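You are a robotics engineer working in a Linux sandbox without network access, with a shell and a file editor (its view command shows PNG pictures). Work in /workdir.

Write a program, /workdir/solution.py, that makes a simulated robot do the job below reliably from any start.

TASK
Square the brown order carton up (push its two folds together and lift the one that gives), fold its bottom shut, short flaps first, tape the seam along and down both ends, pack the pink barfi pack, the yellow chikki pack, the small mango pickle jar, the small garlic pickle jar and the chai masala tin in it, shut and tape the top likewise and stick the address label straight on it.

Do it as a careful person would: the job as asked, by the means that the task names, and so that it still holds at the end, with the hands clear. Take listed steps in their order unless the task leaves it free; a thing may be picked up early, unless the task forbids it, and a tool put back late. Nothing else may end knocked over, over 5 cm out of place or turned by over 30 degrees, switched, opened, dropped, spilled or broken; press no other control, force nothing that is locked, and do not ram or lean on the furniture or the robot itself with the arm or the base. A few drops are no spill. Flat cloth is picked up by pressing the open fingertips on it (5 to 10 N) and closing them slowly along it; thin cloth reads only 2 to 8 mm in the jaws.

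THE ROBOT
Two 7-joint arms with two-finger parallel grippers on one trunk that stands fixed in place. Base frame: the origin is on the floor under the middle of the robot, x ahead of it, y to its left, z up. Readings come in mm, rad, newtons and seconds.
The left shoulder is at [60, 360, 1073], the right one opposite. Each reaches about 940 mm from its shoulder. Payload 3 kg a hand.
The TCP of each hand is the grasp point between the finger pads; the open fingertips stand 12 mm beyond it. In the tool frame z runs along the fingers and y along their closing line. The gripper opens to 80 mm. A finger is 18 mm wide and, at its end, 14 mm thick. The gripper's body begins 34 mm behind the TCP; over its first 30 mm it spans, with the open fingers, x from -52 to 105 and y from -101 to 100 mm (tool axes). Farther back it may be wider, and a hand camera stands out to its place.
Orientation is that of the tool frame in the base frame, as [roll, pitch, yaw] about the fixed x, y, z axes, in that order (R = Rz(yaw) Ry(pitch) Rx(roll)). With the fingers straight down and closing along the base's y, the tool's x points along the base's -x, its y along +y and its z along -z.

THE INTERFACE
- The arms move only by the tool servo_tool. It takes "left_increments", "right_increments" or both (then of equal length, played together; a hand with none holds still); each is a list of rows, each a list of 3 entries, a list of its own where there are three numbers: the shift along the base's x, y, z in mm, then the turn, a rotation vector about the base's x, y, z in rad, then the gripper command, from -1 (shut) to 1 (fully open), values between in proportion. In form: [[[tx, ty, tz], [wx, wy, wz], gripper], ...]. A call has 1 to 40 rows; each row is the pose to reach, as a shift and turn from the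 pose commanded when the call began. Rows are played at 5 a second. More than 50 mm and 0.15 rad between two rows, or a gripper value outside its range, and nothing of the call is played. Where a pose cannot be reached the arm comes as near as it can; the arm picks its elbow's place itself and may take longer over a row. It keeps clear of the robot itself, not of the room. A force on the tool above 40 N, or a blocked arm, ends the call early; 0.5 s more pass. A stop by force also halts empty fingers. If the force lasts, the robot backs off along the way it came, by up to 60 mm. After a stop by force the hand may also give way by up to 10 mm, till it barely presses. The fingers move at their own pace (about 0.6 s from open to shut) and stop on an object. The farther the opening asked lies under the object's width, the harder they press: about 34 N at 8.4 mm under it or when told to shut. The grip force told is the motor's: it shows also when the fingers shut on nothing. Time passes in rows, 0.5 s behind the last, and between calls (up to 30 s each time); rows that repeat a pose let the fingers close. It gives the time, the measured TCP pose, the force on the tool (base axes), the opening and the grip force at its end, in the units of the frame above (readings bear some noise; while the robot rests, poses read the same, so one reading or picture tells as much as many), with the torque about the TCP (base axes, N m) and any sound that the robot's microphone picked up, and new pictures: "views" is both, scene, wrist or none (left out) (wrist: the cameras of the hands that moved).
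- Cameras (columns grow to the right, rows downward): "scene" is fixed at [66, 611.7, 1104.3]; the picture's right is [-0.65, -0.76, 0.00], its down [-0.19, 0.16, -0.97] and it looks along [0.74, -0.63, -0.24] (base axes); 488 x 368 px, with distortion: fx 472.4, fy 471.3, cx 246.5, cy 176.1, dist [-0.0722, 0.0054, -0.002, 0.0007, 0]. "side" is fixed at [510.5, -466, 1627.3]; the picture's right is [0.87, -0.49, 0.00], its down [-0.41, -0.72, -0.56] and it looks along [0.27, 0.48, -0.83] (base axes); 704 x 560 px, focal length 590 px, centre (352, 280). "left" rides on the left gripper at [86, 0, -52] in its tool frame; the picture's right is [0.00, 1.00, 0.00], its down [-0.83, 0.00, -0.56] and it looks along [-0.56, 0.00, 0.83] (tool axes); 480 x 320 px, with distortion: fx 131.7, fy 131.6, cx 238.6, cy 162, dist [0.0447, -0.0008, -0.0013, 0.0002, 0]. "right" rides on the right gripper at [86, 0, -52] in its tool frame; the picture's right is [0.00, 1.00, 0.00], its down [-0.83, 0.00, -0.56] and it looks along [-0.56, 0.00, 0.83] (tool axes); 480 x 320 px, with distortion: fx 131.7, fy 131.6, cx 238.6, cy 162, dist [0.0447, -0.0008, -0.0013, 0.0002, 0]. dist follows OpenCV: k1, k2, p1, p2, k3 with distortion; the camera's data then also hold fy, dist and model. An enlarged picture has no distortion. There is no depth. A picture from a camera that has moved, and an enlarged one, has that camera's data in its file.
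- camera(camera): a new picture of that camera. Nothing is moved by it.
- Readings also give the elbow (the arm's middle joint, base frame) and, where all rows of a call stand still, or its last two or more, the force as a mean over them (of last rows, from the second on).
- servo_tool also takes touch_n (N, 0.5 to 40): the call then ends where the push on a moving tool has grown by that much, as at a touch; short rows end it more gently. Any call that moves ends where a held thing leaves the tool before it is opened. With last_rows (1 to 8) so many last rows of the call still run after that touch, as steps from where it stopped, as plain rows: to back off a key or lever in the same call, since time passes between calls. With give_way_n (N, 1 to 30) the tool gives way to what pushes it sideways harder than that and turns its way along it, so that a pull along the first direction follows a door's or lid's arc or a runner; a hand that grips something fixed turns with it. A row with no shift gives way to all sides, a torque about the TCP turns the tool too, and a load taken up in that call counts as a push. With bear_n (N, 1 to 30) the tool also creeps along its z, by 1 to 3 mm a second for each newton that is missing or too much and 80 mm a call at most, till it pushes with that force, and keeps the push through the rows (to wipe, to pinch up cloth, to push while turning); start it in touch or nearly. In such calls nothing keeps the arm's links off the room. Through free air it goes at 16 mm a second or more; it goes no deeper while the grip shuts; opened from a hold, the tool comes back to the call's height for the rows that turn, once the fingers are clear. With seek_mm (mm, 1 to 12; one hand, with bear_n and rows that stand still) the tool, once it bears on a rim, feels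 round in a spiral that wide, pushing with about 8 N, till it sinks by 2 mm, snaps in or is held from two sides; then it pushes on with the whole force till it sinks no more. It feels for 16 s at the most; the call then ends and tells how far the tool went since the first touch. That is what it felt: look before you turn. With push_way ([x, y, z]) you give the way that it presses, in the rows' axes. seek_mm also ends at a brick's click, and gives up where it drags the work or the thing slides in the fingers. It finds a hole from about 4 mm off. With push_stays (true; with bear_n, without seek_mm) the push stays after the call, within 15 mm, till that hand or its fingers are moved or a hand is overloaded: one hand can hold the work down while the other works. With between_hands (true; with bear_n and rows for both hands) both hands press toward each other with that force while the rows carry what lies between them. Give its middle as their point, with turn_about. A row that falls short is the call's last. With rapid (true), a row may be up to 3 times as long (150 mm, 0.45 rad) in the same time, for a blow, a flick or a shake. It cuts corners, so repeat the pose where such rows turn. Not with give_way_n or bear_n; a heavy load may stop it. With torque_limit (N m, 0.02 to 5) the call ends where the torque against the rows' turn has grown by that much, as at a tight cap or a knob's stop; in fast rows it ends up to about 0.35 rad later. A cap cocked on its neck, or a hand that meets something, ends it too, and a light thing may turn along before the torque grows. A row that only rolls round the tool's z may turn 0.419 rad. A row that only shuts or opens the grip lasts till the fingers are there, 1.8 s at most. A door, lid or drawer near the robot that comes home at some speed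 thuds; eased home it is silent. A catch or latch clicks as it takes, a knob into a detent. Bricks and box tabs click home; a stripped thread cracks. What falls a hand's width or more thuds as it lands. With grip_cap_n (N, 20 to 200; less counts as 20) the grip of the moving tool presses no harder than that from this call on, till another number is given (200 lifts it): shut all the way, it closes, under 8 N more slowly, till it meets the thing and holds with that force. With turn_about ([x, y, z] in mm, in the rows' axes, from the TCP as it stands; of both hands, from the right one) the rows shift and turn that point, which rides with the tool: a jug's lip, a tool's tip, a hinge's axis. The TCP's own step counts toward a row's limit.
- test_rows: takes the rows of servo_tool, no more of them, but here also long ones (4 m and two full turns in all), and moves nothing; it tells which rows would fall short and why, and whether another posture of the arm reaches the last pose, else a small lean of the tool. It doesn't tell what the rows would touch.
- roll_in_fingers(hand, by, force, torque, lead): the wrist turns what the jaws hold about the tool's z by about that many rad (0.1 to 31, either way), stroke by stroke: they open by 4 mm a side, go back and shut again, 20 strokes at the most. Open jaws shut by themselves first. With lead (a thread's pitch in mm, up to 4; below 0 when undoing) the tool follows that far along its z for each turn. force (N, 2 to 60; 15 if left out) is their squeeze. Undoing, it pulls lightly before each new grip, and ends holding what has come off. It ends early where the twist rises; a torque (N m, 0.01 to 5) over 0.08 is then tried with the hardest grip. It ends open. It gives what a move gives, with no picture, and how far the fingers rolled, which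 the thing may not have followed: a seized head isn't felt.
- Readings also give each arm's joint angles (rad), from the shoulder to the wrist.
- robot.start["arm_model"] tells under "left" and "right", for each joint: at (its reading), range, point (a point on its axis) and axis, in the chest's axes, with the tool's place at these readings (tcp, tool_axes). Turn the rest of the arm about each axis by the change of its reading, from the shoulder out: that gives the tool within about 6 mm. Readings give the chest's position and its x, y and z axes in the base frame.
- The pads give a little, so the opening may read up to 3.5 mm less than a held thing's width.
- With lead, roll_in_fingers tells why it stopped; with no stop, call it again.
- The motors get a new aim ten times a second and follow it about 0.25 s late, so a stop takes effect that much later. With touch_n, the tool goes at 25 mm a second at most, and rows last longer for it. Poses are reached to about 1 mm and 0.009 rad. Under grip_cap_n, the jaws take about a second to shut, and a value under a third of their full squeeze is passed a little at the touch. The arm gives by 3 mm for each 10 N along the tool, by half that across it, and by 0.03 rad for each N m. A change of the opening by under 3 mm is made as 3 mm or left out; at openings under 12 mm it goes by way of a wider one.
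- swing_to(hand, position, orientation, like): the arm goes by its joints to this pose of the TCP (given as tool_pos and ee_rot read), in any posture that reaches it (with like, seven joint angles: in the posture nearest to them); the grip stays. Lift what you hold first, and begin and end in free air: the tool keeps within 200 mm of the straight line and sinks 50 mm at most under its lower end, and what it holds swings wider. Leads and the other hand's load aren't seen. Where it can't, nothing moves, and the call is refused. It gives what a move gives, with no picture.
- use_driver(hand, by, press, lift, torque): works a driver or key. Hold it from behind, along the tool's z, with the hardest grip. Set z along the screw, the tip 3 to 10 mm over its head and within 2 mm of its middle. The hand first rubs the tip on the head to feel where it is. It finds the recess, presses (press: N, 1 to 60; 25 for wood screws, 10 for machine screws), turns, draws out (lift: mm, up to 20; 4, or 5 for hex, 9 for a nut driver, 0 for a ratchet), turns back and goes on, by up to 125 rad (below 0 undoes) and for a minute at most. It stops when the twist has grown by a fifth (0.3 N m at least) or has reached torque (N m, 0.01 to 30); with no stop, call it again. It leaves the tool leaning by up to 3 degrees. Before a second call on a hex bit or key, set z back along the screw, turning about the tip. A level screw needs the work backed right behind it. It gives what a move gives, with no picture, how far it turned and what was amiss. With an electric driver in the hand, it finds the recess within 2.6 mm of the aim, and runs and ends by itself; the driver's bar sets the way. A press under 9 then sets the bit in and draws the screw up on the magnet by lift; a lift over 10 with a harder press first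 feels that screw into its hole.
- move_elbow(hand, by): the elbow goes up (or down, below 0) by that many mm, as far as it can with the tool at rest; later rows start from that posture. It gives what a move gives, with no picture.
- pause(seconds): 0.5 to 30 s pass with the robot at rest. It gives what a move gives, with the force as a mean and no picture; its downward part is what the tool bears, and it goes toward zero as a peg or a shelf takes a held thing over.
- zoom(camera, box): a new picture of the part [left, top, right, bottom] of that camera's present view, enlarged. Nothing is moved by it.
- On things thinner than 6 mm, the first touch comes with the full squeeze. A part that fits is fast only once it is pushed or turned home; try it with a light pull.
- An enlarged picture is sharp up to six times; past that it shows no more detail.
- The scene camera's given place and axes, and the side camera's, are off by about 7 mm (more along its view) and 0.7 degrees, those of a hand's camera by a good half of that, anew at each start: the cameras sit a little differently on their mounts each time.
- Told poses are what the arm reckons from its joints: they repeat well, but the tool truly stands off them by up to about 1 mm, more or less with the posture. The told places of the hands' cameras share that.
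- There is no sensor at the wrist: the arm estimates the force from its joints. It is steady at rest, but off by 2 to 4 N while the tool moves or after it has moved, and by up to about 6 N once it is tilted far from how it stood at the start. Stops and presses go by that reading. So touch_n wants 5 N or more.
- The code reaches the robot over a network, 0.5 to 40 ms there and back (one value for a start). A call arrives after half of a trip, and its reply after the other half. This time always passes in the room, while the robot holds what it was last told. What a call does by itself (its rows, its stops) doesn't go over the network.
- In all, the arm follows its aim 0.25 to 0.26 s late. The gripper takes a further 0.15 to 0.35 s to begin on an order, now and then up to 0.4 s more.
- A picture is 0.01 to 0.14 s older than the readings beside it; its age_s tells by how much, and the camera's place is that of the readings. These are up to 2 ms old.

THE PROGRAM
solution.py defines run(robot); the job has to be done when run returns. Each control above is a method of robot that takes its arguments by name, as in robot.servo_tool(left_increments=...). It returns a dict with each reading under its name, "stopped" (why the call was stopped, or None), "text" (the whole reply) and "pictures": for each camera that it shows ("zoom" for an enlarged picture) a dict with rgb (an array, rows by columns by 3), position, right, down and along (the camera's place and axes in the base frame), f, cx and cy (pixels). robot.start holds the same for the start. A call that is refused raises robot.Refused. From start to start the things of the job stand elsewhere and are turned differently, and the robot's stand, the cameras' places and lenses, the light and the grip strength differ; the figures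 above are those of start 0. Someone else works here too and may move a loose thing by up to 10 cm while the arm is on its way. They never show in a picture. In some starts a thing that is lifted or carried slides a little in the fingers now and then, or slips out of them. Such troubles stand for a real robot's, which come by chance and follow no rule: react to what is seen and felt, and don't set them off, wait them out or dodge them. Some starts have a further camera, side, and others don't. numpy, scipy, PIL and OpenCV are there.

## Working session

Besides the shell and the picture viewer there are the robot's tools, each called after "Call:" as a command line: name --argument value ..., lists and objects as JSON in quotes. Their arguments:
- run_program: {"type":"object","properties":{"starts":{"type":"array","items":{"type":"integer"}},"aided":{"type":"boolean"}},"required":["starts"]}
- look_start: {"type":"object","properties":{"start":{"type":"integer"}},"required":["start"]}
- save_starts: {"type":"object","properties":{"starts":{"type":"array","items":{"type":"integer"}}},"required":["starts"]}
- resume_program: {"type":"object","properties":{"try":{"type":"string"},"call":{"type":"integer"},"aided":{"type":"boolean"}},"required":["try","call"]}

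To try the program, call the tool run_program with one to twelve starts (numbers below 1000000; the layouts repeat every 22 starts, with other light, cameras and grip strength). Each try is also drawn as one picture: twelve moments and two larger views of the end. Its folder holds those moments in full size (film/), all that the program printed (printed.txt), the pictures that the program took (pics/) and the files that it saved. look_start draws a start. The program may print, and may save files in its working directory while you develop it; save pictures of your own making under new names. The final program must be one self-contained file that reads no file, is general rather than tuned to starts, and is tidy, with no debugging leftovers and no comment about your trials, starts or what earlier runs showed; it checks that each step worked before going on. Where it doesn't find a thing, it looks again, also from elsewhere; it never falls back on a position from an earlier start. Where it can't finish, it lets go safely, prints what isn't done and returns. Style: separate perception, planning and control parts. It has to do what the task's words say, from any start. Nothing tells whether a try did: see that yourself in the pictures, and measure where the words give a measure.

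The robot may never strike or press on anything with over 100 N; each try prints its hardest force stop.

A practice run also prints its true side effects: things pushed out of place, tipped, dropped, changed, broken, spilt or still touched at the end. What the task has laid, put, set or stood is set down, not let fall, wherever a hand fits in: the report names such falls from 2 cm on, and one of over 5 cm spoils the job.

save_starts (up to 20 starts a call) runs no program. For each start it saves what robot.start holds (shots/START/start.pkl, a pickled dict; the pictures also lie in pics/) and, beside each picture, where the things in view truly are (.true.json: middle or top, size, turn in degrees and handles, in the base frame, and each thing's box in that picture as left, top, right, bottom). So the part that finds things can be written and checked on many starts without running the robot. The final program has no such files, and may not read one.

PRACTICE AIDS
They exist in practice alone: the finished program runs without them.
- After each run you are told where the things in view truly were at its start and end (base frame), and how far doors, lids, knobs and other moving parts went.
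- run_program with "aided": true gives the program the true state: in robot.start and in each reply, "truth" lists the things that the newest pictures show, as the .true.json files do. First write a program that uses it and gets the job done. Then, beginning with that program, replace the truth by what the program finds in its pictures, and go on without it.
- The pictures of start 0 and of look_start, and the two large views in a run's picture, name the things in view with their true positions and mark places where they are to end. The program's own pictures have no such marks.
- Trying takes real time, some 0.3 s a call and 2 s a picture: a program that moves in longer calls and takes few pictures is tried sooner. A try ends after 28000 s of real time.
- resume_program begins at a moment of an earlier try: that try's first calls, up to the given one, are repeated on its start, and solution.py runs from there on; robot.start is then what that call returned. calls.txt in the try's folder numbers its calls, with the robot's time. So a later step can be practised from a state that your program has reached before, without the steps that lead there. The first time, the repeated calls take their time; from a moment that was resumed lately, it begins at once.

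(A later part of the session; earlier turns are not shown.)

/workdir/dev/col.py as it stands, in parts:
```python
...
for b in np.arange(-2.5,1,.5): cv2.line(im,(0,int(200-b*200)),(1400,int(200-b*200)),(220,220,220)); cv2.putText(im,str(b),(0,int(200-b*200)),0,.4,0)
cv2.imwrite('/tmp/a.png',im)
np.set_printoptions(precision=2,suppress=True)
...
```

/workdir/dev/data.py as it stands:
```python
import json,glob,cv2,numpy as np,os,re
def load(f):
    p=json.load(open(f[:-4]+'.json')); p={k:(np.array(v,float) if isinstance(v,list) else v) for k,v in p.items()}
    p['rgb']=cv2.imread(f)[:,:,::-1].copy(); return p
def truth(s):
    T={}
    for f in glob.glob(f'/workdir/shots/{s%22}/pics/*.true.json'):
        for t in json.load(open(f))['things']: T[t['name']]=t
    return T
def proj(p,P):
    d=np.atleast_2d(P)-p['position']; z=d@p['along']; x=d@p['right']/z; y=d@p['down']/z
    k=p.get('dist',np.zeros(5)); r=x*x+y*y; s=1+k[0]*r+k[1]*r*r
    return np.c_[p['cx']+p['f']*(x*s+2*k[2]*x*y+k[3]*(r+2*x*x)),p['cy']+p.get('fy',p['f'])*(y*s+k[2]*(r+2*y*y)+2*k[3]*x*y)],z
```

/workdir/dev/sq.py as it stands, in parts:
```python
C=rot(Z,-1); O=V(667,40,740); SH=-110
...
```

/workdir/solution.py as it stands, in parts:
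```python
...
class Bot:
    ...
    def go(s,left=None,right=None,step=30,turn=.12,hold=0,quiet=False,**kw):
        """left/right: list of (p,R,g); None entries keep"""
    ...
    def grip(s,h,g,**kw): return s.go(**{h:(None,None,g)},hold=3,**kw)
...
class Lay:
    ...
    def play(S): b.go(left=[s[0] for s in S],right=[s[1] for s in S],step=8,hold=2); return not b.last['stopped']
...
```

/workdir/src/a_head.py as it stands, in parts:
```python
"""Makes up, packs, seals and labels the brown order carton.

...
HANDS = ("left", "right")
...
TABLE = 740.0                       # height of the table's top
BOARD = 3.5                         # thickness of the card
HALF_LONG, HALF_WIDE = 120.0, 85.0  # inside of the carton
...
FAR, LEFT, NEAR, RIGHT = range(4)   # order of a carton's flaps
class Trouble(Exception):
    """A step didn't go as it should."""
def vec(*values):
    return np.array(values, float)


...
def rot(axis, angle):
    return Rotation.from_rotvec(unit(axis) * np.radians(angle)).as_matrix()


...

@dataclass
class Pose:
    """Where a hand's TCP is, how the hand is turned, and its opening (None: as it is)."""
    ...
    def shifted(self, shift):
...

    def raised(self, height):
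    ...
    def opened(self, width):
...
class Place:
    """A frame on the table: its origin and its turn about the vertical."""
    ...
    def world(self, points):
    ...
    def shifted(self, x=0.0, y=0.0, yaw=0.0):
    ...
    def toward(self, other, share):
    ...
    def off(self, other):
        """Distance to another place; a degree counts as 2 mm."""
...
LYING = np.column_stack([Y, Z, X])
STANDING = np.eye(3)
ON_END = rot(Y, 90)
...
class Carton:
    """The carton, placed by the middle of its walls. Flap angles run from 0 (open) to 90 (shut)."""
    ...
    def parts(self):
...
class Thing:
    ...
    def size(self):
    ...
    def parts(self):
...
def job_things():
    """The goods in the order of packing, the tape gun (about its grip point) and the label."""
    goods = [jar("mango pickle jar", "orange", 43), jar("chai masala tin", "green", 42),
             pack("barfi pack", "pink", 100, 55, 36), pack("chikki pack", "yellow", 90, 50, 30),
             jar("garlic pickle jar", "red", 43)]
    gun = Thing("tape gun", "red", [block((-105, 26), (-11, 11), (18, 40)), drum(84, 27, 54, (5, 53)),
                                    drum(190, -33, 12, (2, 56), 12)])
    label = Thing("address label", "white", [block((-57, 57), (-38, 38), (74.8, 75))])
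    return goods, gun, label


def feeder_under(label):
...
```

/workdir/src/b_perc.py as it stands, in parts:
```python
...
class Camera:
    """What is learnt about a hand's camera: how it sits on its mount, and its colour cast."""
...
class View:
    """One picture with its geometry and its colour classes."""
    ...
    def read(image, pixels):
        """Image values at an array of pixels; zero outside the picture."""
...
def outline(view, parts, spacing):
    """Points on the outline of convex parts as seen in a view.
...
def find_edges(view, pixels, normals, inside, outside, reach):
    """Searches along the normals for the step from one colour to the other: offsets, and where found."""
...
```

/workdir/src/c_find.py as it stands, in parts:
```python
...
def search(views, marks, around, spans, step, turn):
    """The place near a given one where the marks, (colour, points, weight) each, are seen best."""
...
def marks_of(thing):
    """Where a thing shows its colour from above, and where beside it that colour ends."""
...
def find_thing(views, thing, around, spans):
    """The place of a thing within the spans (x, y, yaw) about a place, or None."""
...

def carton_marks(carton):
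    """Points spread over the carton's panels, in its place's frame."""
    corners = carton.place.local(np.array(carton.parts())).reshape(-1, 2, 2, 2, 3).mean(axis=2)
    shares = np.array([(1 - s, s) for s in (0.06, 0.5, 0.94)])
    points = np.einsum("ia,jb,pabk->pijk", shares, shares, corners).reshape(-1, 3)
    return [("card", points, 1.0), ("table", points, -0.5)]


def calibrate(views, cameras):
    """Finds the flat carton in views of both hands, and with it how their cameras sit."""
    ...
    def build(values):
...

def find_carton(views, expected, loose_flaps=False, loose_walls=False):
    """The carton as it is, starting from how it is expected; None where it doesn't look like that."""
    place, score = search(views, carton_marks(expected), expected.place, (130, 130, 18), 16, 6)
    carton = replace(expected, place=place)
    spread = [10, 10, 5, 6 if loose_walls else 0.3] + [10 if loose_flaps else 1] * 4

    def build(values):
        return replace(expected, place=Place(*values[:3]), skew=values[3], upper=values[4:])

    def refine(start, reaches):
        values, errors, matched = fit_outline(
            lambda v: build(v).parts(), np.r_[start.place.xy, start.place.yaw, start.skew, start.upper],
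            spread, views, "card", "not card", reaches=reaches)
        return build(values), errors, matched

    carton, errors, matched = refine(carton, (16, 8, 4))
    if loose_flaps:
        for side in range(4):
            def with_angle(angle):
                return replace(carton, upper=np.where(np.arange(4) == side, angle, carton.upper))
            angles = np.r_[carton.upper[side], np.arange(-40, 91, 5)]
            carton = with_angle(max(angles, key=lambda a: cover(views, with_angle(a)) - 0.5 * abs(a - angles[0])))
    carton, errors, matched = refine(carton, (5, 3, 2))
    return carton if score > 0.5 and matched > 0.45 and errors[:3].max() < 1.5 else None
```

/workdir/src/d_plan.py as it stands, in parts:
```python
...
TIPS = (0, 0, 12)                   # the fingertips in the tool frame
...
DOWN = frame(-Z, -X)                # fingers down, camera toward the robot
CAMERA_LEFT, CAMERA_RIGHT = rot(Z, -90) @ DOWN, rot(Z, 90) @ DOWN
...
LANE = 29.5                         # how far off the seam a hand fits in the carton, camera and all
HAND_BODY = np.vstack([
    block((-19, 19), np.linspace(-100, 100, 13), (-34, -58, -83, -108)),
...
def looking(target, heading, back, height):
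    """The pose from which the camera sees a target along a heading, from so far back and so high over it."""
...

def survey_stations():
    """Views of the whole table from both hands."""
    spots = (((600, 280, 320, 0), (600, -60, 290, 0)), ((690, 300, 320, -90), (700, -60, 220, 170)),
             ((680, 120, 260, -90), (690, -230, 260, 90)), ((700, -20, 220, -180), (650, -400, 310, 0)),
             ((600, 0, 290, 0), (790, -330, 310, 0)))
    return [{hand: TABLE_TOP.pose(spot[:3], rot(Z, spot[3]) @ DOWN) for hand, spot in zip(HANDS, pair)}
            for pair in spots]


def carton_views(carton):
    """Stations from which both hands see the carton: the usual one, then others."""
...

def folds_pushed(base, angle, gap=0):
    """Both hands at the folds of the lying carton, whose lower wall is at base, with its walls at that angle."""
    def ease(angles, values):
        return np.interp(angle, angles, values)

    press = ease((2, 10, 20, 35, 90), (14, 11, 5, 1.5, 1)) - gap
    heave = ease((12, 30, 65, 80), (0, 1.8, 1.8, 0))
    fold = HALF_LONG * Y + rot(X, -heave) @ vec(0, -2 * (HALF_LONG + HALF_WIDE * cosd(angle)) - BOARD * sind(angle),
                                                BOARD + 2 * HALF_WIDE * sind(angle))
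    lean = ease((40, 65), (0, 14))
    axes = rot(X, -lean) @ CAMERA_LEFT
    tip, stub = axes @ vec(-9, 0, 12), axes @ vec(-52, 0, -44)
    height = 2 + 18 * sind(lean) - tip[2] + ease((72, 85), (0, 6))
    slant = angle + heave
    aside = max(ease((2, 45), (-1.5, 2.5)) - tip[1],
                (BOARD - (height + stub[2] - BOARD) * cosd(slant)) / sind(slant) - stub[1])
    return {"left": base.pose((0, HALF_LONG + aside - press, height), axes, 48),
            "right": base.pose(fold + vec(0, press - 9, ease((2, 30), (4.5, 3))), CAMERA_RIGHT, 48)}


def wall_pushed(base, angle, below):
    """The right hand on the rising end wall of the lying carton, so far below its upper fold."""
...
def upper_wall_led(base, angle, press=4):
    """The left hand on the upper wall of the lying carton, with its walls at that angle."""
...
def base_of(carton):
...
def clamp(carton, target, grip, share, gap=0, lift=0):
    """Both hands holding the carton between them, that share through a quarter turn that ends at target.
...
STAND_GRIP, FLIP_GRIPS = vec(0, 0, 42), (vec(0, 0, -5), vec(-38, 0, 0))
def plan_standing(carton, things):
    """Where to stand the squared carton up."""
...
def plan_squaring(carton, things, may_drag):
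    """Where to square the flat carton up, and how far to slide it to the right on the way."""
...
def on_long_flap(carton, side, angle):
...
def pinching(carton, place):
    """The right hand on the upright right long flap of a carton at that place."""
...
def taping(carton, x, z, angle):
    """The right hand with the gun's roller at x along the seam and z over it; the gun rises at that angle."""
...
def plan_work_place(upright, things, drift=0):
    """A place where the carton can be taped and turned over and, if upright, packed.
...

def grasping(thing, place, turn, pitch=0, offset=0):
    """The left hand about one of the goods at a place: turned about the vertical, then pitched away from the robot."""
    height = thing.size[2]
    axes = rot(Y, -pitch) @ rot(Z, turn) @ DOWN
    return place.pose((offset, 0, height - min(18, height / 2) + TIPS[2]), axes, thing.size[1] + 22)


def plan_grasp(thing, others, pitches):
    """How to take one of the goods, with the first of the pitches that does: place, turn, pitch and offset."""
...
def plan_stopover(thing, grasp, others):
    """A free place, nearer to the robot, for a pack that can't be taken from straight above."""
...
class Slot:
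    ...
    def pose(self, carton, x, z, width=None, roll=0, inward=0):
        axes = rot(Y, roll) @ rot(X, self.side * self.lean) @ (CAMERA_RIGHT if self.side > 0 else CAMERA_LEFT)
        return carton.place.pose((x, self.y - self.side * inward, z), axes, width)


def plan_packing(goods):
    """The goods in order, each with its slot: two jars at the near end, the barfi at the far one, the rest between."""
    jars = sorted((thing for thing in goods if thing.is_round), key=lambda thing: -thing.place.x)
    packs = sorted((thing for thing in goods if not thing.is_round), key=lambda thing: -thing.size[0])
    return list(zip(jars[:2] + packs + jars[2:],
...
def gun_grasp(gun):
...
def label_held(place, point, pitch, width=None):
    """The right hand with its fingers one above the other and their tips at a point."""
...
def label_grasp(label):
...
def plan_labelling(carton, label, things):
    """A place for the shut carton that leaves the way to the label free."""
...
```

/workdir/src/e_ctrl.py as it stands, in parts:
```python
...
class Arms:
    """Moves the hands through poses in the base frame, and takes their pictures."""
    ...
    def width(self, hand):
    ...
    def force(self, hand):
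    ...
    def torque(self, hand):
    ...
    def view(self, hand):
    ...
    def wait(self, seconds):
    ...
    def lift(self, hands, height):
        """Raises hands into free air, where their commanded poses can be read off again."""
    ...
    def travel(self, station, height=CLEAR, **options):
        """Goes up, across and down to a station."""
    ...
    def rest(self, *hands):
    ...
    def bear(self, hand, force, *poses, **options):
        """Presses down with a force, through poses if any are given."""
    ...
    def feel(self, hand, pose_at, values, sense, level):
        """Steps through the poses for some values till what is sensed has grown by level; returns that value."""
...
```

```bash
cd /workdir/src; python3 - <<'P'
s=open('a_head.py').read()
s=s.replace('''@dataclass
class Thing:''','''@dataclass(eq=False)
class Thing:''')
open('a_head.py','w').write(s)
s=open('d_plan.py').read()
s=s.replace('''def folds_pushed(''','''def thing_views(thing, higher):
    """Poses from which a hand sees a thing: the goods from straight above, the rest from two sides."""
    corners = np.vstack(thing.parts())
    top = vec(*(corners.min(axis=0) + corners.max(axis=0))[:2] / 2, corners[:, 2].max())
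    sights = {"tape gun": ((0, 120, 220), (70, 90, 220)), "address label": ((0, 160, 170), (50, 140, 190))}
    return [looking(top, heading, back, height + higher) for heading, back, height in sights.get(thing.name, [(180, 0, 200)])]


def folds_pushed(''',1)
s=s.replace('''def survey_stations():
    """Views of the whole table from both hands."""''','''def survey_stations(higher):
    """Views of the whole table from both hands."""''')
s=s.replace('''TABLE_TOP.pose(spot[:3], rot(Z, spot[3]) @ DOWN) for''','''TABLE_TOP.pose(spot[:3], rot(Z, spot[3]) @ DOWN).raised(higher) for''')
s=s.replace('''        return carton.place.pose((x, self.y - self.side * inward, z), axes, width)
''','''        return carton.place.pose((x, self.y - self.side * inward, z), axes, width)

    def way_in(self, carton):
        """Down between the flaps, swerving so that neither side of the hand lands on an edge."""
        swerves = ((250, -6), (155, -6), (135, 4), (100, 0)) if self.lean else ((250, 8), (138, 8), (120, 0))
        return [self.pose(carton, 0, z, inward=inward) for z, inward in swerves]
''')
s=s.replace('''def grasping(thing, place, turn, pitch=0, offset=0):
    """The left hand about one of the goods at a place: turned about the vertical, then pitched away from the robot."""
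    height = thing.size[2]
    axes = rot(Y, -pitch) @ rot(Z, turn) @ DOWN
    return place.pose((offset, 0, height - min(18, height / 2) + TIPS[2]), axes, thing.size[1] + 22)
''','''def grip_height(thing):
    return max(thing.size[2] - 18, thing.size[2] / 2) + TIPS[2]


def grasping(thing, place, turn, pitch=0, offset=0):
    """The left hand about one of the goods at a place: turned about the vertical, then pitched away from the robot."""
    return place.pose((offset, 0, grip_height(thing)), rot(Y, -pitch) @ rot(Z, turn) @ DOWN, thing.size[1] + 22)
''')
open('d_plan.py','w').write(s)
s=open('c_find.py').read()
s=s.replace('''def carton_marks(''','''def find_packed(views, thing, around):
    """The place of one of the goods on the carton's floor, or None."""
    lifted = replace(thing, shape=[part + 2 * BOARD * Z for part in thing.shape])
    place, score = search(views, marks_of(lifted), around, (100, 60, 0), 9, 12)
    return place if score > 0.3 else None


def carton_marks(''',1)
open('c_find.py','w').write(s)
P
cat > f_job.py <<'P'


# ======================================================================= the job

LOW = TABLE + 250                   # goods are carried this high, just over the upright carton's flaps


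class Job:
    """The steps of the job. Each ends with a check, and can be begun again after trouble."""

    def __init__(self, robot):
        self.arms = Arms(robot)
        self.goods, self.gun, self.label = job_things()
        self.carton = None
        self.packing = []           # the goods that are still to be packed, each with its slot
        self.surveys = 0

    def steps(self):
        return [("find the things", self.survey), ("square the carton up", self.square_up),
                ("stand it on its top", self.stand_up), ("fold the bottom's short flaps", self.fold_short_flaps),
                ("turn it to the work place", self.swing_round), ("fold the bottom's long flaps", self.fold_long_flaps),
                ("tape the bottom", self.tape), ("turn it upright", self.turn_upright), ("pack the goods", self.pack),
                ("fold the top's short flaps", self.fold_short_flaps), ("fold the top's long flaps", self.fold_long_flaps),
                ("tape the top", self.tape), ("stick the label on", self.stick_label)]

    def things(self, but=None):
        """What stands on the table besides the carton."""
        standing = [thing for thing, _ in self.packing] + [self.gun, feeder_under(self.label)]
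        return [thing for thing in standing if thing is not but]

    def survey(self):
        views = []
        self.surveys += 1
        for station in survey_stations(30 * (self.surveys - 1)):
            self.arms.play([station], hold=2)
            views += [self.arms.view(hand) for hand in HANDS]
        self.carton = calibrate(views, [self.arms.cameras[hand] for hand in HANDS])
        if self.carton is None:
            raise Trouble("the flat carton isn't to be seen")
        areas = [(thing, Place(760, 280, 0), (230, 190, 84)) for thing in self.goods]
        areas += [(self.gun, Place(780, -470, 0), (180, 180, 40)), (self.label, Place(850, -280, 0), (180, 180, 45))]
        for thing, around, spans in areas:
            thing.place = find_thing(views, thing, around, spans)
            if thing.place is None:
                raise Trouble(f"the {thing.name} isn't to be seen")
        self.packing = plan_packing(self.goods)

    def look(self, hands=HANDS, **expected):
        """Measures the carton, which is expected to have changed as given."""
        self.carton, views = replace(self.carton, **expected), []
        for station in carton_views(self.carton):
            self.arms.travel({hand: station[hand] for hand in hands}, hold=2)
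            views += [self.arms.view(hand) for hand in hands]
            found = find_carton(views, self.carton)
            if found:
                self.carton = found
                return
        raise Trouble("the carton isn't as expected")

    def locate(self, thing, hand):
        """Measures a thing from close by; follows it if it was moved, and looks from higher if it isn't there."""
        higher = 0
        for _ in range(5):
            views = []
            for pose in thing_views(thing, higher):
                self.arms.travel({hand: pose}, LOW, hold=2)
                views.append(self.arms.view(hand))
            place = find_thing(views, thing, thing.place, (120 + higher, 120 + higher, 48))
            moved = place is None or place.off(thing.place) > 25
            thing.place = place or thing.place
            if not moved:
                return
            higher = 0 if place else higher + 50
        raise Trouble(f"the {thing.name} isn't to be seen")

    def drag(self, target, height):
        """Slides the flat or the shut carton to a place, with the fingertips pressed on it."""
        arms, start = self.arms, self.carton.place
        axes = DOWN if self.carton.stance is LYING else CAMERA_RIGHT
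        arms.rest("left")
        arms.travel({"right": start.pose((0, 0, height + 30), axes, 80, TIPS)})
        arms.go("right", start.pose((0, 0, height + 1), axes, about=TIPS), step=6)
        arms.bear("right", 20, target.pose((0, 0, height), axes, about=TIPS))
        self.look(place=target)

    def square_up(self):
        arms = self.arms
        place, slide = plan_squaring(self.carton, self.things(), may_drag=self.carton.skew < 10)
        if place is not self.carton.place:
            self.drag(place, 2 * BOARD)
            place, slide = plan_squaring(self.carton, self.things(), may_drag=False)
        base, start = base_of(self.carton), np.clip(self.carton.skew, 2, 75)
        slid, left = base.shifted(0, -slide), base.axes[:, 1]
        arms.travel({hand: pose.raised(60) for hand, pose in folds_pushed(base, start, 24).items()})
        arms.play([folds_pushed(base, start, 24), folds_pushed(base, start, 16)], step=15)
        arms.play([folds_pushed(base, start)], step=3, hold=2)
        middle = max(40, start)
        arms.play([folds_pushed(base, angle) for angle in np.linspace(start, middle, 9)], step=8, hold=2)
        arms.play([folds_pushed(slid, angle) for angle in np.linspace(middle, 78, 9)], step=8, hold=2)
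        arms.play([{**folds_pushed(slid, angle), "right": wall_pushed(slid, angle, below)}
                   for angle, below in ((83, 12), (90, 14))], step=6)
        # The right hand holds the carton square while the left one goes to its upper wall.
        arms.go("right", wall_pushed(slid, 90, 45), step=6)
        arms.go("right", wall_pushed(slid, 90, 60), step=3, hold=2)
        low = arms.aim["left"]
        arms.go("left", low.shifted(15 * left + 8 * Z), low.shifted(20 * left + 80 * Z),
                replace(low.shifted(20 * left + 200 * Z), axes=slid.axes @ CAMERA_LEFT),
                upper_wall_led(slid, 90, -15), step=25)
        arms.go("left", upper_wall_led(slid, 90), step=4, hold=2)
        arms.go("right", *(arms.aim["right"].shifted(-out * left + up * Z) for out, up in ((10, 10), (100, 60))), step=20)
        # The folds spring back, so they are taken past square and kept there a while.
        arms.go("left", *(upper_wall_led(slid, angle) for angle in (95, 100, 110, 120, 126, 131)), step=10, hold=2)
        arms.wait(30)
        arms.go("left", *(upper_wall_led(slid, angle) for angle in (126, 120, 110, 100, 90)),
                upper_wall_led(slid, 90, -15), step=10)
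        self.look(place=slid, skew=89)
        if abs(self.carton.skew - 90) > 8:
            raise Trouble("the carton doesn't stay square")

    def quarter_turn(self, target, grip):
        """Takes the carton between both hands and tips it a quarter turn, away from the robot."""
        arms = self.arms

        def station(*args):
            return clamp(self.carton, target, grip, *args)

        def squeeze():
            return (arms.force("left") - arms.force("right")) @ self.carton.place.axes[:, 1] / 2

        arms.travel(station(0, 24, 70))
        arms.play([station(0, 18, 10), station(0, 14, 0)], step=15, hold=2)
        loose = squeeze()
        arms.play([station(0)], step=3, hold=2)
        if squeeze() - loose < 5:
            raise Trouble("the hands didn't get hold of the carton")
        arms.play([station(share, 0, 12) for share in np.linspace(0, 1, 10)], step=12, turn=5, hold=1)
        arms.play([station(1)], step=3, hold=1)
        arms.play([station(1, 14, 0), station(1, 18, 10), station(1, 24, 70)], step=10)

    def stand_up(self):
        target = plan_standing(self.carton, self.things())
        self.quarter_turn(target, STAND_GRIP)
        self.look(place=target.shifted(yaw=-90), stance=STANDING)

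    def turn_upright(self):
        target = plan_work_place(True, self.things())
        if self.carton.stance is STANDING:
            self.quarter_turn(self.carton.place.toward(target, 0.5), FLIP_GRIPS[0])
            self.look(place=self.carton.place.toward(target, 0.5), stance=ON_END)
        self.quarter_turn(target, FLIP_GRIPS[1])
        self.look(place=target, stance=STANDING, upper=np.zeros(4), lower=90)

    def flap_at(self, side, angle):
        """The flaps' angles, with one of them changed."""
        return np.where(np.arange(4) == side, angle, self.carton.upper)

    def lead_flap(self, hand, pose_at, side, end):
        """Sets the fingertips on a flap's edge and leads it round to an angle."""
        start = self.carton.upper[side]
        self.arms.travel({hand: pose_at(self.carton, side, start).raised(25)})
        self.arms.go(hand, pose_at(self.carton, side, start), step=4, hold=2)
        self.arms.go(hand, *(pose_at(self.carton, side, angle) for angle in range(0, end + 1, 5) if angle > start), step=8)

    def fold_short_flaps(self):
        """They spring back, so each is pressed well into the carton for a while."""
        for side, hand, idle in ((FAR, "right", "left"), (NEAR, "left", "right")):
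            if self.carton.upper[side] < 58:
                self.arms.rest(idle)
                self.lead_flap(hand, on_short_flap, side, 120)
                self.arms.wait(20)
                self.arms.go(hand, self.arms.aim[hand].raised(90), step=15)
                self.look(upper=self.flap_at(side, 70))
        if min(self.carton.upper[[FAR, NEAR]]) < 58:
            raise Trouble("a short flap doesn't stay down")

    def swing_round(self):
        """Draws the carton by a long flap to where its seam can be taped."""
        arms, carton = self.arms, self.carton
        target = plan_work_place(False, self.things(), drift=20)
        arms.rest("left")
        arms.travel({"right": pinching(carton, carton.place).raised(45).opened(32)})
        arms.go("right", pinching(carton, carton.place), step=12, hold=1)
        arms.grip("right", 0)
        arms.go("right", *(pinching(carton, carton.place.toward(target, share)).raised(1) for share in np.linspace(0, 1, 10)),
                step=10, turn=4.5, hold=2)
        arms.go("right", pinching(carton, target), step=3, hold=1)
        arms.grip("right", 32)
        self.look(place=target)
        if self.carton.place.off(target) > 18:
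            raise Trouble("the carton didn't follow")

    def fold_long_flaps(self):
        arms = self.arms
        if self.carton.upper[LEFT] < 30:
            holding = self.carton.place.pose((0, -52, self.carton.rim + 0.5), CAMERA_RIGHT, 80, TIPS)
            arms.rest("left")
            arms.travel({"right": holding.raised(63)}, step=25)
            arms.go("right", holding, step=6, hold=1)
            self.lead_flap("left", on_long_flap, LEFT, 60)
            arms.go("right", holding.raised(118), step=15)
            self.finish_long_flap("left", LEFT)
        if self.carton.upper[RIGHT] < 30:
            arms.rest("left")
            self.lead_flap("right", on_long_flap, RIGHT, 60)
            self.finish_long_flap("right", RIGHT)
        if min(self.carton.upper[[LEFT, RIGHT]]) < 30:
            raise Trouble("a long flap doesn't stay over the short ones")

    def finish_long_flap(self, hand, side):
        self.arms.go(hand, *(on_long_flap(self.carton, side, angle) for angle in (70, 80, 90)), step=8)
        self.arms.wait(10)
        self.arms.go(hand, *(on_long_flap(self.carton, side, angle) for angle in (70, 50, 40)),
                     on_long_flap(self.carton, side, 35).raised(40), step=15)
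        self.look(upper=np.maximum(self.flap_at(side, 42), (85, -90, 85, -90)))

    def hold_down(self, pose):
        """The left hand presses the long flaps shut, and stays."""
        self.arms.go("left", pose.raised(2), step=8)
        self.arms.bear("left", 25, push_stays=True)

    def tape(self):
        arms = self.arms
        pressing = self.carton.place.pose((-80, 0, self.carton.top), DOWN, 80, TIPS)
        arms.rest("right")
        arms.travel({"left": pressing.raised(80)})
        self.hold_down(pressing)
        self.look(["right"], upper=np.full(4, 90.0))
        grasp = self.take_gun()
        self.tape_far_end()
        self.tape_seam()
        self.tape_near_end()
        self.release_seam()
        arms.go("right", taping(self.carton, -170, 60, 130), taping(self.carton, -100, 100, 130), step=25)
        self.put_gun_back(grasp)
        self.look()
        if min(self.carton.upper[[LEFT, RIGHT]]) < 80:
            raise Trouble("the tape doesn't hold the seam")

    def take_gun(self):
        self.locate(self.gun, "right")
        grasp = gun_grasp(self.gun)
        self.arms.travel({"right": grasp.raised(70)}, LOW)
        self.arms.go("right", grasp, step=12, hold=1)
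        if abs(self.arms.grip("right", 0) - self.gun_width()) > 4:
            raise Trouble("the tape gun isn't in the hand")
        self.arms.go("right", grasp.raised(250).opened(0), step=20)
        return grasp

    def gun_width(self):
        return np.ptp(self.gun.shape[0][:, 1])

    def put_gun_back(self, grasp):
        arms = self.arms
        arms.go("right", replace(grasp, point=vec(650, -400, 1100), width=0), step=30)
        arms.go("right", grasp.raised(200).opened(0), grasp.raised(20).opened(0), step=25)
        arms.go("right", grasp.opened(0), step=4, hold=1)
        arms.grip("right", grasp.width)
        arms.go("right", grasp.raised(70), step=20)

    def roll(self, *spots, step=5):
        """Leads the gun's roller through spots: along the seam, over the top, and the gun's angle."""
        self.arms.go("right", *(taping(self.carton, *spot) for spot in spots), step=step, hold=1)

    def twist(self):
        return self.arms.torque("right") @ self.carton.place.axes[:, 1]

    def tape_far_end(self):
        arms, carton = self.arms, self.carton
        arms.go("right", taping(carton, 150, 60, 85).shifted(-150 * carton.place.axes[:, 1]), step=30)
        arms.go("right", taping(carton, 150, 40, 85), taping(carton, 146, -52, 70), step=25, hold=2)
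        x = arms.feel("right", lambda x: taping(carton, x, -52, 70), range(138, 105, -3), lambda: -self.twist(), 0.85)
        arms.heard = ""
        self.roll((x, -10, 70))
        if "rip" not in arms.heard:
            raise Trouble("the tape didn't take on the far end")
        self.roll((x + 3, -4, 70), (133, 4, 72), (131, 12, 75), (123, 15, 80), (116, 17, 85), (116, 17, 85))

    def tape_seam(self):
        arms, carton = self.arms, self.carton
        z = arms.feel("right", lambda z: taping(carton, 116, z, 85), np.arange(11, -8, -1.5), lambda: arms.force("right")[2], 7.5)
        self.roll((35, z, 85), step=8)
        self.release_seam()
        self.roll((0, z - 1.5, 115), (-115, z - 2.5, 120), step=8)

    def release_seam(self):
        """The left hand leaves the carton to the side."""
        held, left = self.arms.aim["left"], self.carton.place.axes[:, 1]
        self.arms.go("left", held.raised(25), held.shifted(60 * left + 55 * Z), held.shifted(200 * left + 95 * Z), step=20)
        self.arms.lift(["left"], 0)

    def tape_near_end(self):
        arms, carton = self.arms, self.carton
        pressing = carton.place.pose((30, 60, carton.top + 4), rot(X, -25) @ CAMERA_LEFT, 80, TIPS)
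        arms.go("left", pressing.shifted(carton.place.axes @ (0, 140, 85)), pressing.raised(35), step=25)
        self.hold_down(pressing)
        self.roll((-122, 8, 130), (-131, 7, 140), (-137, 0, 155), (-139, -12, 160), (-139, -12, 160))
        x = arms.feel("right", lambda x: taping(carton, x, -12, 160), range(-132, -105, 2), self.twist, 0.55)
        self.roll((x, -60, 160))
        arms.heard = ""
        for angle in (145, 135, 130, 125, 120):
            self.roll((x - max(0, 130 - angle) * 0.4, -60, angle))
            if "snap" in arms.heard:
                break
        else:
            raise Trouble("the tape wasn't cut")
        self.roll((-170, -65, 150), (-190, -40, 160), step=10)

    def pack(self):
        while self.packing:
            thing, slot = self.packing[0]
            self.arms.rest("right")
            self.take(thing, slot.lean)
            self.set_in(thing, slot)
            self.look()
            self.check_packed(thing, slot)
            del self.packing[0]

    def take(self, thing, lean):
        """Picks one of the goods up, leaning as its slot asks; a far pack is first brought nearer."""
        others = self.things(but=thing)
        self.locate(thing, "left")
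        grasp = plan_grasp(thing, others, (lean,) if thing.is_round else (0, 15, 22, 30, 36))
        if grasp[2] != lean:
            stopover = plan_stopover(thing, grasp, others)
            self.pick(thing, grasping(thing, *grasp))
            down = grasping(thing, stopover, *grasp[1:])
            self.arms.go("left", down.raised(60).opened(0), down.raised(8).opened(0), step=25)
            self.arms.go("left", down.opened(0), step=4, hold=1)
            self.arms.grip("left", down.width)
            thing.place = stopover
            self.locate(thing, "left")
            grasp = plan_grasp(thing, others, (lean,))
        self.pick(thing, grasping(thing, *grasp))

    def pick(self, thing, pose):
        self.arms.travel({"left": pose.raised(60)}, TABLE + 130)
        self.arms.go("left", pose, step=12, hold=1)
        if abs(self.arms.grip("left", 0, grip_cap_n=20) - thing.size[1]) > 5:
            raise Trouble(f"the {thing.name} isn't in the hand")
        self.arms.go("left", pose.raised(60).opened(0), step=20)

    def set_in(self, thing, slot):
        arms, carton = self.arms, self.carton
        z = grip_height(thing) + (2 * BOARD if slot.x else BOARD + 1)
        way = slot.way_in(carton)
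        arms.travel({"left": way[0]}, LOW, step=30)
        arms.go("left", *way[1:], slot.pose(carton, slot.x, z + 12), step=12)
        arms.go("left", slot.pose(carton, slot.x, z), step=4, hold=1)
        arms.grip("left", thing.size[1] + 12)
        if slot.x:
            self.push_to_end(thing, slot, z)
        arms.go("left", slot.pose(carton, 0, 100), way[0], step=20)

    def push_to_end(self, thing, slot, z):
        """The shut fingers get behind the thing and push it on; where the hand fills the carton, they open."""
        arms, carton, way = self.arms, self.carton, np.sign(slot.x)
        arms.go("left", slot.pose(carton, slot.x, z + 24), step=10)
        arms.grip("left", 0)
        arms.go("left", *(slot.pose(carton, -29 * way, height, roll=15 * way) for height in (z + 24, z + 2)), step=8, hold=1)
        arms.go("left", slot.pose(carton, -5 * way, z), slot.pose(carton, slot.x, z), step=6, hold=1)
        widest = 2 * (HALF_LONG - thing.size[1] - 2 - abs(slot.x) - 14)
        arms.go("left", *(slot.pose(carton, slot.x, z, width) for width in np.linspace(12, widest, 6)), hold=2)
        arms.go("left", slot.pose(carton, slot.x / 2, z + 5, 30), step=6)

    def check_packed(self, thing, slot):
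        place = self.carton.place
        self.arms.travel({"left": looking(place.world((0, 0, 0)), place.yaw - 90, 0, 370)}, hold=2)
        x = np.sign(slot.x) * (HALF_LONG - thing.size[1] / 2)
        found = find_packed([self.arms.view("left")], thing, place.shifted(x, slot.y, 90))
        if found is None:
            raise Trouble(f"the {thing.name} isn't in the carton")
        thing.place = found

    def stick_label(self):
        arms = self.arms
        target = plan_labelling(self.carton, self.label, self.things())
        if target is not self.carton.place:
            self.drag(target, self.carton.top)
        arms.rest("left")
        self.locate(self.label, "right")
        grasp, along = label_grasp(self.label), self.label.place.axes[:, 0]
        arms.travel({"right": grasp.shifted(-45 * grasp.axes[:, 2])}, step=30)
        arms.go("right", grasp, step=10, hold=1)
        arms.grip("right", 0)
        held = arms.aim["right"]
        arms.go("right", held.shifted(10 * Z - 15 * along), held.shifted(70 * Z - 25 * along), step=6)
        self.lay_label()
        self.smooth_label()
        self.look()

    def lay_label(self):
        """The label's free end comes down first, and the rest is laid after it."""
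        def at(x, z, pitch, width=None):
            return label_held(self.carton.place, (x, LABEL_ASIDE, self.carton.top + z), pitch, width)

        self.arms.travel({"right": at(0, 130, 45)}, TABLE + 260, step=20, turn=5)
        self.arms.go("right", at(2, 86, 45), at(0, 75, 45), at(-15, 55, 47), at(-30, 30, 50), at(-34, 20, 60),
                     at(-37, 16, 62), step=5, turn=4, hold=2)
        self.arms.grip("right", 12)
        self.arms.go("right", at(-52, 16, 62), at(-77, 16, 62), step=4)
        self.arms.go("right", at(-87, 100, 62), step=15)

    def smooth_label(self):
        """The fingertips press on the label's middle and open, strip by strip."""
        arms = self.arms
        poses = [self.carton.place.pose((8, LABEL_ASIDE + y, self.carton.top), CAMERA_RIGHT, 0, TIPS) for y in (9, -9, 27, -27)]
        arms.travel({"right": poses[0].raised(15)}, TABLE + 200)
        for pose in poses:
            arms.go("right", pose.raised(12), hold=3)
            arms.go("right", pose.raised(-3), step=4, hold=1)
            arms.go("right", *(pose.raised(-3).opened(width) for width in (20, 40, 60, 80)), hold=2)
            arms.go("right", pose.raised(12).opened(80), step=8)

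    def let_go(self):
        """Brings both hands clear of everything."""
        for hand in HANDS:
            aim = self.arms.aim[hand]
            self.arms.grip(hand, min(80, self.arms.width(hand) + 14))
            self.arms.go(hand, aim.shifted(-20 * aim.axes[:, 2]).opened(None), step=10)
        self.arms.rest(*HANDS)


def run(robot):
    job = Job(robot)
    steps = job.steps()
    for index, (name, step) in enumerate(steps):
        try:
            step()
        except Trouble as trouble:
            print(f"Could not {name}: {trouble}")
            job.let_go()
            return
    job.arms.rest(*HANDS)
P
python3 - <<'P'
s=open('/workdir/src/d_plan.py').read()
s=s.replace('''HAND_BODY = np''','''LABEL_ASIDE = -43                   # the label goes beside the tape
HAND_BODY = np''',1)
s=s.replace('''    return [looking(top, heading, back, height + higher)''','''    return [looking(top, heading, back, height + higher)''')
open('/workdir/src/d_plan.py','w').write(s)
s=open('/workdir/src/c_find.py').read()
s=s.replace('''def find_carton(views, expected, loose_flaps=False, loose_walls=False):
    """The carton as it is, starting from how it is expected; None where it doesn't look like that."""
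''','''def find_carton(views, expected):
    """The carton as it is, starting from how it is expected; None where it doesn't look like that."""
    loose_flaps, loose_walls = expected.stance is STANDING, expected.stance is LYING and expected.skew > 10
''')
open('/workdir/src/c_find.py','w').write(s)
P
cat > ../dev/harness.py <<'P'


# ---- dev harness
import pickle, time as _time, traceback
np.set_printoptions(precision=1, suppress=True, linewidth=250)
_CLS={c.__name__:c for c in (Pose,Place,Carton,Thing,Camera,Slot)}
_CONST={'LYING':LYING,'STANDING':STANDING,'ON_END':ON_END}
def freeze(o,seen):
    for k,v in _CONST.items():
        if o is v: return ('@const',k)
    if type(o).__name__ in _CLS:
        if isinstance(o,Thing):
            if id(o) in seen: return ('@ref',id(o))
            seen.add(id(o))
        return ('@obj',type(o).__name__,id(o),{k:freeze(v,seen) for k,v in o.__dict__.items()})
    if isinstance(o,(list,tuple)): return ('@'+type(o).__name__,[freeze(v,seen) for v in o])
    if isinstance(o,dict): return {k:freeze(v,seen) for k,v in o.items()}
    return o
def thaw(o,seen):
    if isinstance(o,dict): return {k:thaw(v,seen) for k,v in o.items()}
    if isinstance(o,tuple):
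        if o[0]=='@const': return _CONST[o[1]]
        if o[0]=='@ref': return seen[o[1]]
        if o[0]=='@obj':
            x=object.__new__(_CLS[o[1]]); seen[o[2]]=x; x.__dict__.update(thaw(o[3],seen)); return x
        return (list if o[0]=='@list' else tuple)(thaw(v,seen) for v in o[1])
    return o
def LOG(*a):
    with open('log.txt','a') as f: print(*a,file=f)
def DUMP(name,o):
    with open(name,'ab') as f: pickle.dump(o,f)
class Spy:
    def __init__(s,r): s.r=r; s.n=0; s.start=r.start; s.t=0; s.T={}; s.Refused=r.Refused
    def __getattr__(s,k):
        def call(**kw):
            r=getattr(s.r,k)(**kw); s.n+=1; s.t=r.get('time_s',s.t)
            if k in('camera','zoom'):
                T=r.get('truth') or []; T=T['things'] if isinstance(T,dict) else T
                for p in r['pictures'].values(): p['call']=s.n; p['T']={t['name']:t for t in T}; s.T.update(p['T'])
                return r
            st=[f.name for f in traceback.extract_stack() if f.name not in('call','play','go','<module>','run','attempt','wrapped')][-3:]
            o=f"#{s.n} t{s.t:.0f} {'>'.join(st[-2:])}"
            for h in HANDS:
                if h+'_increments' in kw or k!='servo_tool':
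                    o+=f" {h[0]}{np.array(r[h+'_tool_pos'])} F{np.array(r[h+'_force'])} w{r[h+'_width']}"
                    if h=='right' and 15<r['right_width']<36 and r['right_grasp_force']>10: o+=f" M{r['right_wrist_torque']}"
            ex=[l for l in r['text'].split('\n') if not l.startswith(('time_s','left_','right_','chest','stops so far')) and 'joints allow' not in l]
            LOG(o,' '.join(ex)[:260]); DUMP('q.pk',(s.n,st,r['left_joint angles'],r['right_joint angles']))
            return r
        return call
_View=View.__init__
def _vi(s,picture,camera): _View(s,picture,camera); s.call=picture.get('call'); s.T=picture.get('T',{})
View.__init__=_vi
def tcarton(T):
    o=[]
    for n,t in T.items():
        n=n.replace('brown order carton','C')
        if n=='C': o.append(f"C{t['centre']}y{t['yaw']}t{t['tilt']}")
        elif n=='C inside': o.append(f"in{t['top']}y{t['yaw']}")
        elif 'now' in t and abs(t['now'])>1.5: o.append(f"{''.join(w[0] if i!=1 else w[:2] for i,w in enumerate(n[2:].split()))}={t['now']:.0f}")
    return ' '.join(o)
def fmt(o):
    if isinstance(o,Place): return f"({o.x:.1f},{o.y:.1f},{o.yaw:.1f})"
    if isinstance(o,Carton): return f"{fmt(o.place)} skew{o.skew:.1f} {np.asarray(o.upper)}"
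    if isinstance(o,Thing): return o.name
    if isinstance(o,(tuple,list)): return '['+' '.join(map(fmt,o))+']'
    return str(o)
def watch(name):
    f=globals()[name]
    def wrapped(*a,**k):
        t0=_time.process_time(); cams=[(v.call,v.camera.mount.copy(),v.camera.cast) for v in a[0]] if name[:4] in('find','cali') else None
        before=freeze(list(a[1:]),set()); r=f(*a,**k); dt=_time.process_time()-t0
        if cams:
            T={}
            for v in a[0]: T.update(v.T)
            DUMP('seen.pk',(name,cams,before,freeze(r,set()),T)); tr=''
            if name in('find_carton','calibrate'): tr=tcarton(T)
            elif isinstance(a[1],Thing): tr=' '.join(f"{t.get('centre')}y{t.get('yaw')}t{t.get('tilt')}" for n,t in T.items() if a[1].name in n)
            LOG(f"  {name} {fmt(a[1]) if isinstance(a[1],Thing) else ''} -> {fmt(r)} | {tr} | pics {[c[0] for c in cams][-4:]} {dt:.1f}s")
        else: LOG(f"  {name} -> {fmt(r)} {dt:.1f}s")
        return r
    globals()[name]=wrapped
for _n in [n for n in list(globals()) if n.startswith(('plan_','find_')) and n!='find_edges']+['calibrate']: watch(_n)
class Stop(BaseException): pass
_run=run; _Job=Job
def run(robot):
    spy=Spy(robot)
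    class J(_Job):
        def __init__(s,r):
            _Job.__init__(s,r); s.first=0
            if RESUME:
                spy.n,s.first,d,a=pickle.loads(RESUME); seen={}; s.__dict__.update(thaw(d,seen)); s.arms.__dict__.update(thaw(a,seen))
        def mark(s,i):
            seen=set(); DUMP('state.pk',(spy.n,i,freeze({k:v for k,v in s.__dict__.items() if k not in('arms','first')},seen),freeze({k:v for k,v in s.arms.__dict__.items() if k not in('robot','reply')},seen)))
        def steps(s):
            def wrap_(i,name,f):
                def g():
                    if i>=UNTIL: raise Stop()
                    s.index=i; s.mark(i); LOG(f'== {i} {name} #{spy.n} t{spy.t:.0f}')
                    try: f()
                    except Trouble as t:
                        LOG('!!',t)
                        if HALT: print('TROUBLE',name,spy.n,t); raise Stop()
                        raise
                return g
            return [(n,wrap_(i,n,f)) for i,(n,f) in enumerate(_Job.steps(s))][s.first:]
        def take(s,*a): s.mark(s.index); LOG(f'== {s.index} take #{spy.n}'); return _Job.take(s,*a)
    made=[]
    globals()['Job']=lambda r:(made.append(J(r)),made[0])[1]
    try: _run(spy)
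    except Stop:
        if getattr(made[0],'index',0)==UNTIL-1: made[0].mark(UNTIL)
    LOG(f'== end #{spy.n} t{spy.t:.0f}')
P
cat > ../dev/build.py <<'P'
# build.py [final | until=N halt=0/1 resume=RUN:CALL]
import sys,glob,pickle
src=''.join(open(f).read() for f in sorted(glob.glob('/workdir/src/[a-z]_*.py')))
if 'final' not in sys.argv:
    o=dict(a.split('=') for a in sys.argv[1:]); st=None
    if 'resume' in o:
        r,n=o['resume'].split(':'); d=glob.glob(f'/workdir/runs/{r}*')[0]; f=open(d+'/state.pk','rb')
        while True:
            try: x=pickle.load(f)
            except EOFError: break
            if x[0]==int(n): st=x
        print(d,st[:2]); st=pickle.dumps(st)
    src+=f"\nRESUME={st!r}\nUNTIL={o.get('until',99)}\nHALT={o.get('halt',1)}\n"+open('/workdir/dev/harness.py').read()
open('/workdir/solution.py','w').write(src); compile(src,'solution.py','exec')
P
cd ../dev; python3 build.py until=6; cat > pv.py <<'P'
from data import *
import time,pickle
RESUME=None; UNTIL=99; HALT=1
exec(''.join(open(f).read() for f in sorted(glob.glob('/workdir/src/[a-z]_*.py'))))
_h=open('/workdir/dev/harness.py').read(); exec(_h[:_h.index('def LOG')]+_h[_h.index('def tcarton'):_h.index('def watch')])
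np.set_printoptions(precision=1,suppress=True,linewidth=200)
def draw(view,parts,inside='card',outside='table',k=2,reach=3,spacing=9):
    im=cv2.resize(view.rgb[:,:,::-1].astype(np.uint8),None,fx=k,fy=k,interpolation=cv2.INTER_CUBIC)
    w,px,n=outline(view,parts,spacing)
    if len(px):
        o,f=find_edges(view,px,n,inside,outside,reach)
        for p,nn,oo,ff in zip(px,n,o,f):
            q=((p+.5)*k-.5); cv2.circle(im,tuple(int(x*16) for x in q),16,(0,255,0) if ff else (0,0,255),-1,cv2.LINE_AA,4)
            if ff: cv2.line(im,tuple(int(x*16) for x in q),tuple(int(x*16) for x in q+nn*oo*k*5),(255,255,255),1,cv2.LINE_AA,4)
    return im
def sheet(ims,cols):
    H=max(i.shape[0] for i in ims); W=max(i.shape[1] for i in ims)
    ims=[np.pad(i,((0,H-i.shape[0]),(0,W-i.shape[1]),(0,0))) for i in ims]; ims+=[np.zeros((H,W,3),np.uint8)]*(-len(ims)%cols)
    cv2.imwrite('/tmp/a.png',np.vstack([np.hstack(ims[i:i+cols]) for i in range(0,len(ims),cols)]))
def loadall(f):
    o=[]
    if not os.path.exists(f): return o
    with open(f,'rb') as h:
        while True:
            try: o.append(pickle.load(h))
            except EOFError: return o
def seen(d,names=None):
    """yields name, views, args, result, truth of each perception call of a run"""
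    for name,cams,a,r,T in loadall(d+'/seen.pk'):
        if names and name not in names: continue
        views=[]; C={}
        for call,mount,cast in cams:
            f=glob.glob(f'{d}/pics/{call:03d}_*.png')[0]; h=f.split('_')[-1][:-4]
            if h not in C: C[h]=Camera(); C[h].mount=mount; C[h].cast=cast
            v=View(load(f),C[h]); v.call=call; views.append(v)
        yield name,views,thaw(a,{}),thaw(r,{}),T
P
cat > plantest.py <<'P'
from pv import *
for s in range(20):
    T=truth(s); goods,gun,label=job_things()
    if 'brown order carton' not in T: continue
    for g in goods:
        t=[t for n,t in T.items() if g.name in n][0]; g.place=Place(*t['centre'][:2],0 if g.is_round else t['yaw'])
    t=T['address label']; label.place=Place(*t['centre'][:2],t['yaw']+90); gun.place=Place(812,-485,5)
    t=T['brown order carton']; c=Carton(Place(*t['centre'][:2],t['yaw']+90).shifted(0,-85),LYING,2)
    th=goods+[gun,feeder_under(label)]; t0=time.time(); o=f'{s} {fmt(c.place)}'
    try:
        p,sl=plan_squaring(c,th,True); o+=f" -> {'same' if p is c.place else fmt(p)} {sl}"
        c=Carton(base_of(replace(c,place=p)).shifted(0,-sl),LYING); o+=' st'+fmt(plan_standing(c,th))
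        o+=' w'+fmt(plan_work_place(False,th,20)); w=plan_work_place(True,th); o+=fmt(w)
        P=plan_packing(goods)
        for i,(g,slot) in enumerate(P):
            oth=[x for x,_ in P[i+1:]]
            gr=plan_grasp(g,oth,(slot.lean,) if g.is_round else (0,15,22,30,36)); o+=f' {g.name[:2]}{gr[1:]}'.replace(', ',',')
            if gr[2]!=slot.lean: x=plan_stopover(g,gr,oth); o+=f'>{x.x:.0f},{x.y:.0f}'
        o+=' L'+fmt(plan_labelling(Carton(w,STANDING,upper=np.full(4,90),lower=90),label,th[5:]))
    except Trouble as e: o+=f' !!{e}'
    print(o.replace('.0',''),f'{time.time()-t0:.0f}s')
P
python3 plantest.py
```

```text
0 (664.5,-44,-1) -> (660,-68,0) 96 st(690,-65,0) w(690,-62,-20)(660,-62,-24) ch(-180,0,0) ga(-180,0,0) ba(-180,0,0) ch(-180,15,-15)>760,240 ma(0,20,0) L(650,-20,-12) 1s
1 (722,-52.9,2) -> same 108 st(690,-65,0) w(690,-62,-20)(660,-54,-20) ch(-180,0,0) ga(-180,0,0) ba(-180,0,0) ch(-180,15,0)>760,220 ma(0,20,0) L(660,-54,-20) 0s
2 (703.6,-22.9,-3) -> (600,-36,-6) 120 st(690,-65,0) w(690,-62,-20)(660,-54,-24) ch(-180,0,0) ga(-180,0,0) ba(-180,0,0) ch(-180,15,0)>760,220 ma(0,20,0) L(660,-54,-24) 1s
3 (715.4,-72.5,-14) -> same 96 st(690,-65,0) w(690,-62,-20)(655,-62,-24) ch(-180,0,0) ga(-180,0,0) ba(-180,0,0) ch(-180,15,-15)>760,220 ma(0,20,0) L(655,-62,-24) 0s
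4 (713.6,-70.7,-16) -> (680,-52,-12) 108 st(690,-65,0) w(690,-62,-20)(655,-54,-20) ch(-180,0,0) ga(-180,0,0) ba(-180,0,0) ch(-180,30,-15)>800,220 ma(0,20,0) L(655,-54,-20) 1s
5 (726.4,-22.9,3) -> (700,-52,0) 108 st(690,-65,0) w(690,-62,-20)(655,-62,-24) ch(-180,0,0) ma(-180,0,0) ba(-180,0,0) ch(-180,30,-15)>760,220 ga(0,20,0) L(655,-62,-24) 1s
6 (696.9,-67.8,4) -> (700,-100,-6) 84 st(690,-65,0) w(690,-62,-20)(660,-62,-24) ch(-180,0,0) ga(-180,0,0) ba(-180,15,0)>760,340 ch(-180,30,-15)>780,240 ma(0,20,0) L(660,-62,-24) 1s
7 (710.6,-36.4,-7) -> (680,-36,0) 120 st(690,-65,0) w(690,-62,-20)(660,-54,-20) ch(-180,0,0) ga(-180,0,0) ba(-180,15,0)>760,320 ch(-180,15,0)>760,240 ma(0,20,0) L(660,-54,-20) 0s
8 (691.1,-29.5,-6) -> (700,-52,0) 108 st(690,-65,0) w(690,-62,-20)(660,-54,-20) ch(-180,0,0) ma(-180,0,0) ba(-180,0,0) ch(-180,15,0)>760,260 ga(0,20,0) L(650,0,-12) 0s
9 (723.1,-62.8,-4) -> same 96 st(690,-65,0) w(690,-62,-20)(660,-62,-24) ch(-180,0,0) ma(-180,0,0) ba(-180,0,0) ch(-180,22,-15)>760,240 ga(0,20,0) L(660,-62,-24) 1s
10 (740.4,-37.9,3) -> (620,-36,0) 144 st(660,-65,0) w(690,-62,-20)(660,-62,-24) ch(-180,0,0) ma(-180,0,0) ba(-180,0,0) ch(-180,15,-15)>760,240 ga(0,20,0) L(660,-62,-24) 1s
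11 (693,-37.9,-2) -> (640,-52,0) 108 st(690,-65,0) w(690,-62,-20)(660,-62,-24) ch(-180,0,0) ma(-180,0,0) ba(-180,0,0) ch(-180,15,0)>760,220 ga(0,20,0) L(660,-62,-24) 1s
12 (689.1,-34.8,-4) -> same 120 st(690,-65,0) w(690,-62,-20)(660,-54,-20) ch(-180,0,0) ga(-180,0,0) ba(-180,15,0)>760,360 ch(-180,15,0)>760,240 ma(0,20,0) L(660,-54,-20) 0s
13 (701.1,-60.5,-6) -> same 96 st(690,-65,0) w(690,-62,-20)(660,-54,-20) ch(-180,0,0) ga(-180,0,0) ba(-180,0,0) ch(-180,15,0)>760,280 ma(0,20,0) L(660,-54,-20) 0s
14 (662.6,-44.7,-5) -> (660,-52,-6) 120 st(690,-65,0) w(690,-62,-20)(655,-70,-24) ch(-180,0,0) ma(-180,0,0) ba(-180,0,0) ch(-180,15,0)>760,240 ga(0,20,0) L(655,-70,-24) 1s
16 (697.9,-24.3,17) -> (620,-36,-12) 120 st(660,-110,0) w(690,-62,-20)(660,-54,-20) ch(-180,0,0) ga(-180,0,0) ba(-180,0,0) ch(-180,15,0)>760,220 ma(0,20,0) L(660,-54,-20) 1s
17 (669.5,-52,1) -> same 120 st(690,-65,0) w(690,-62,-20)(660,-62,-24) ch(-180,0,0) ga(-180,0,0) ba(-180,0,0) ch(-180,15,-15)>800,220 ma(0,20,0) L(650,-60,-12) 1s
18 (712.1,-35.5,-6) -> (700,-52,0) 120 st(690,-65,0) w(690,-62,-20)(655,-62,-24) ch(-180,0,0) ma(-180,0,0) ba(-180,0,0) ch(-180,22,-15)>760,260 ga(0,20,0) L(650,-20,-12) 0s
19 (713.8,-53.2,8) -> (660,-52,0) 120 st(690,-65,0) w(690,-62,-20)(660,-62,-24) ch(-180,0,0) ga(-180,0,0) ba(-180,15,0)>760,400 ch(-180,36,-15)>800,280 ma(0,20,0) L(660,-62,-24) 1s
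```

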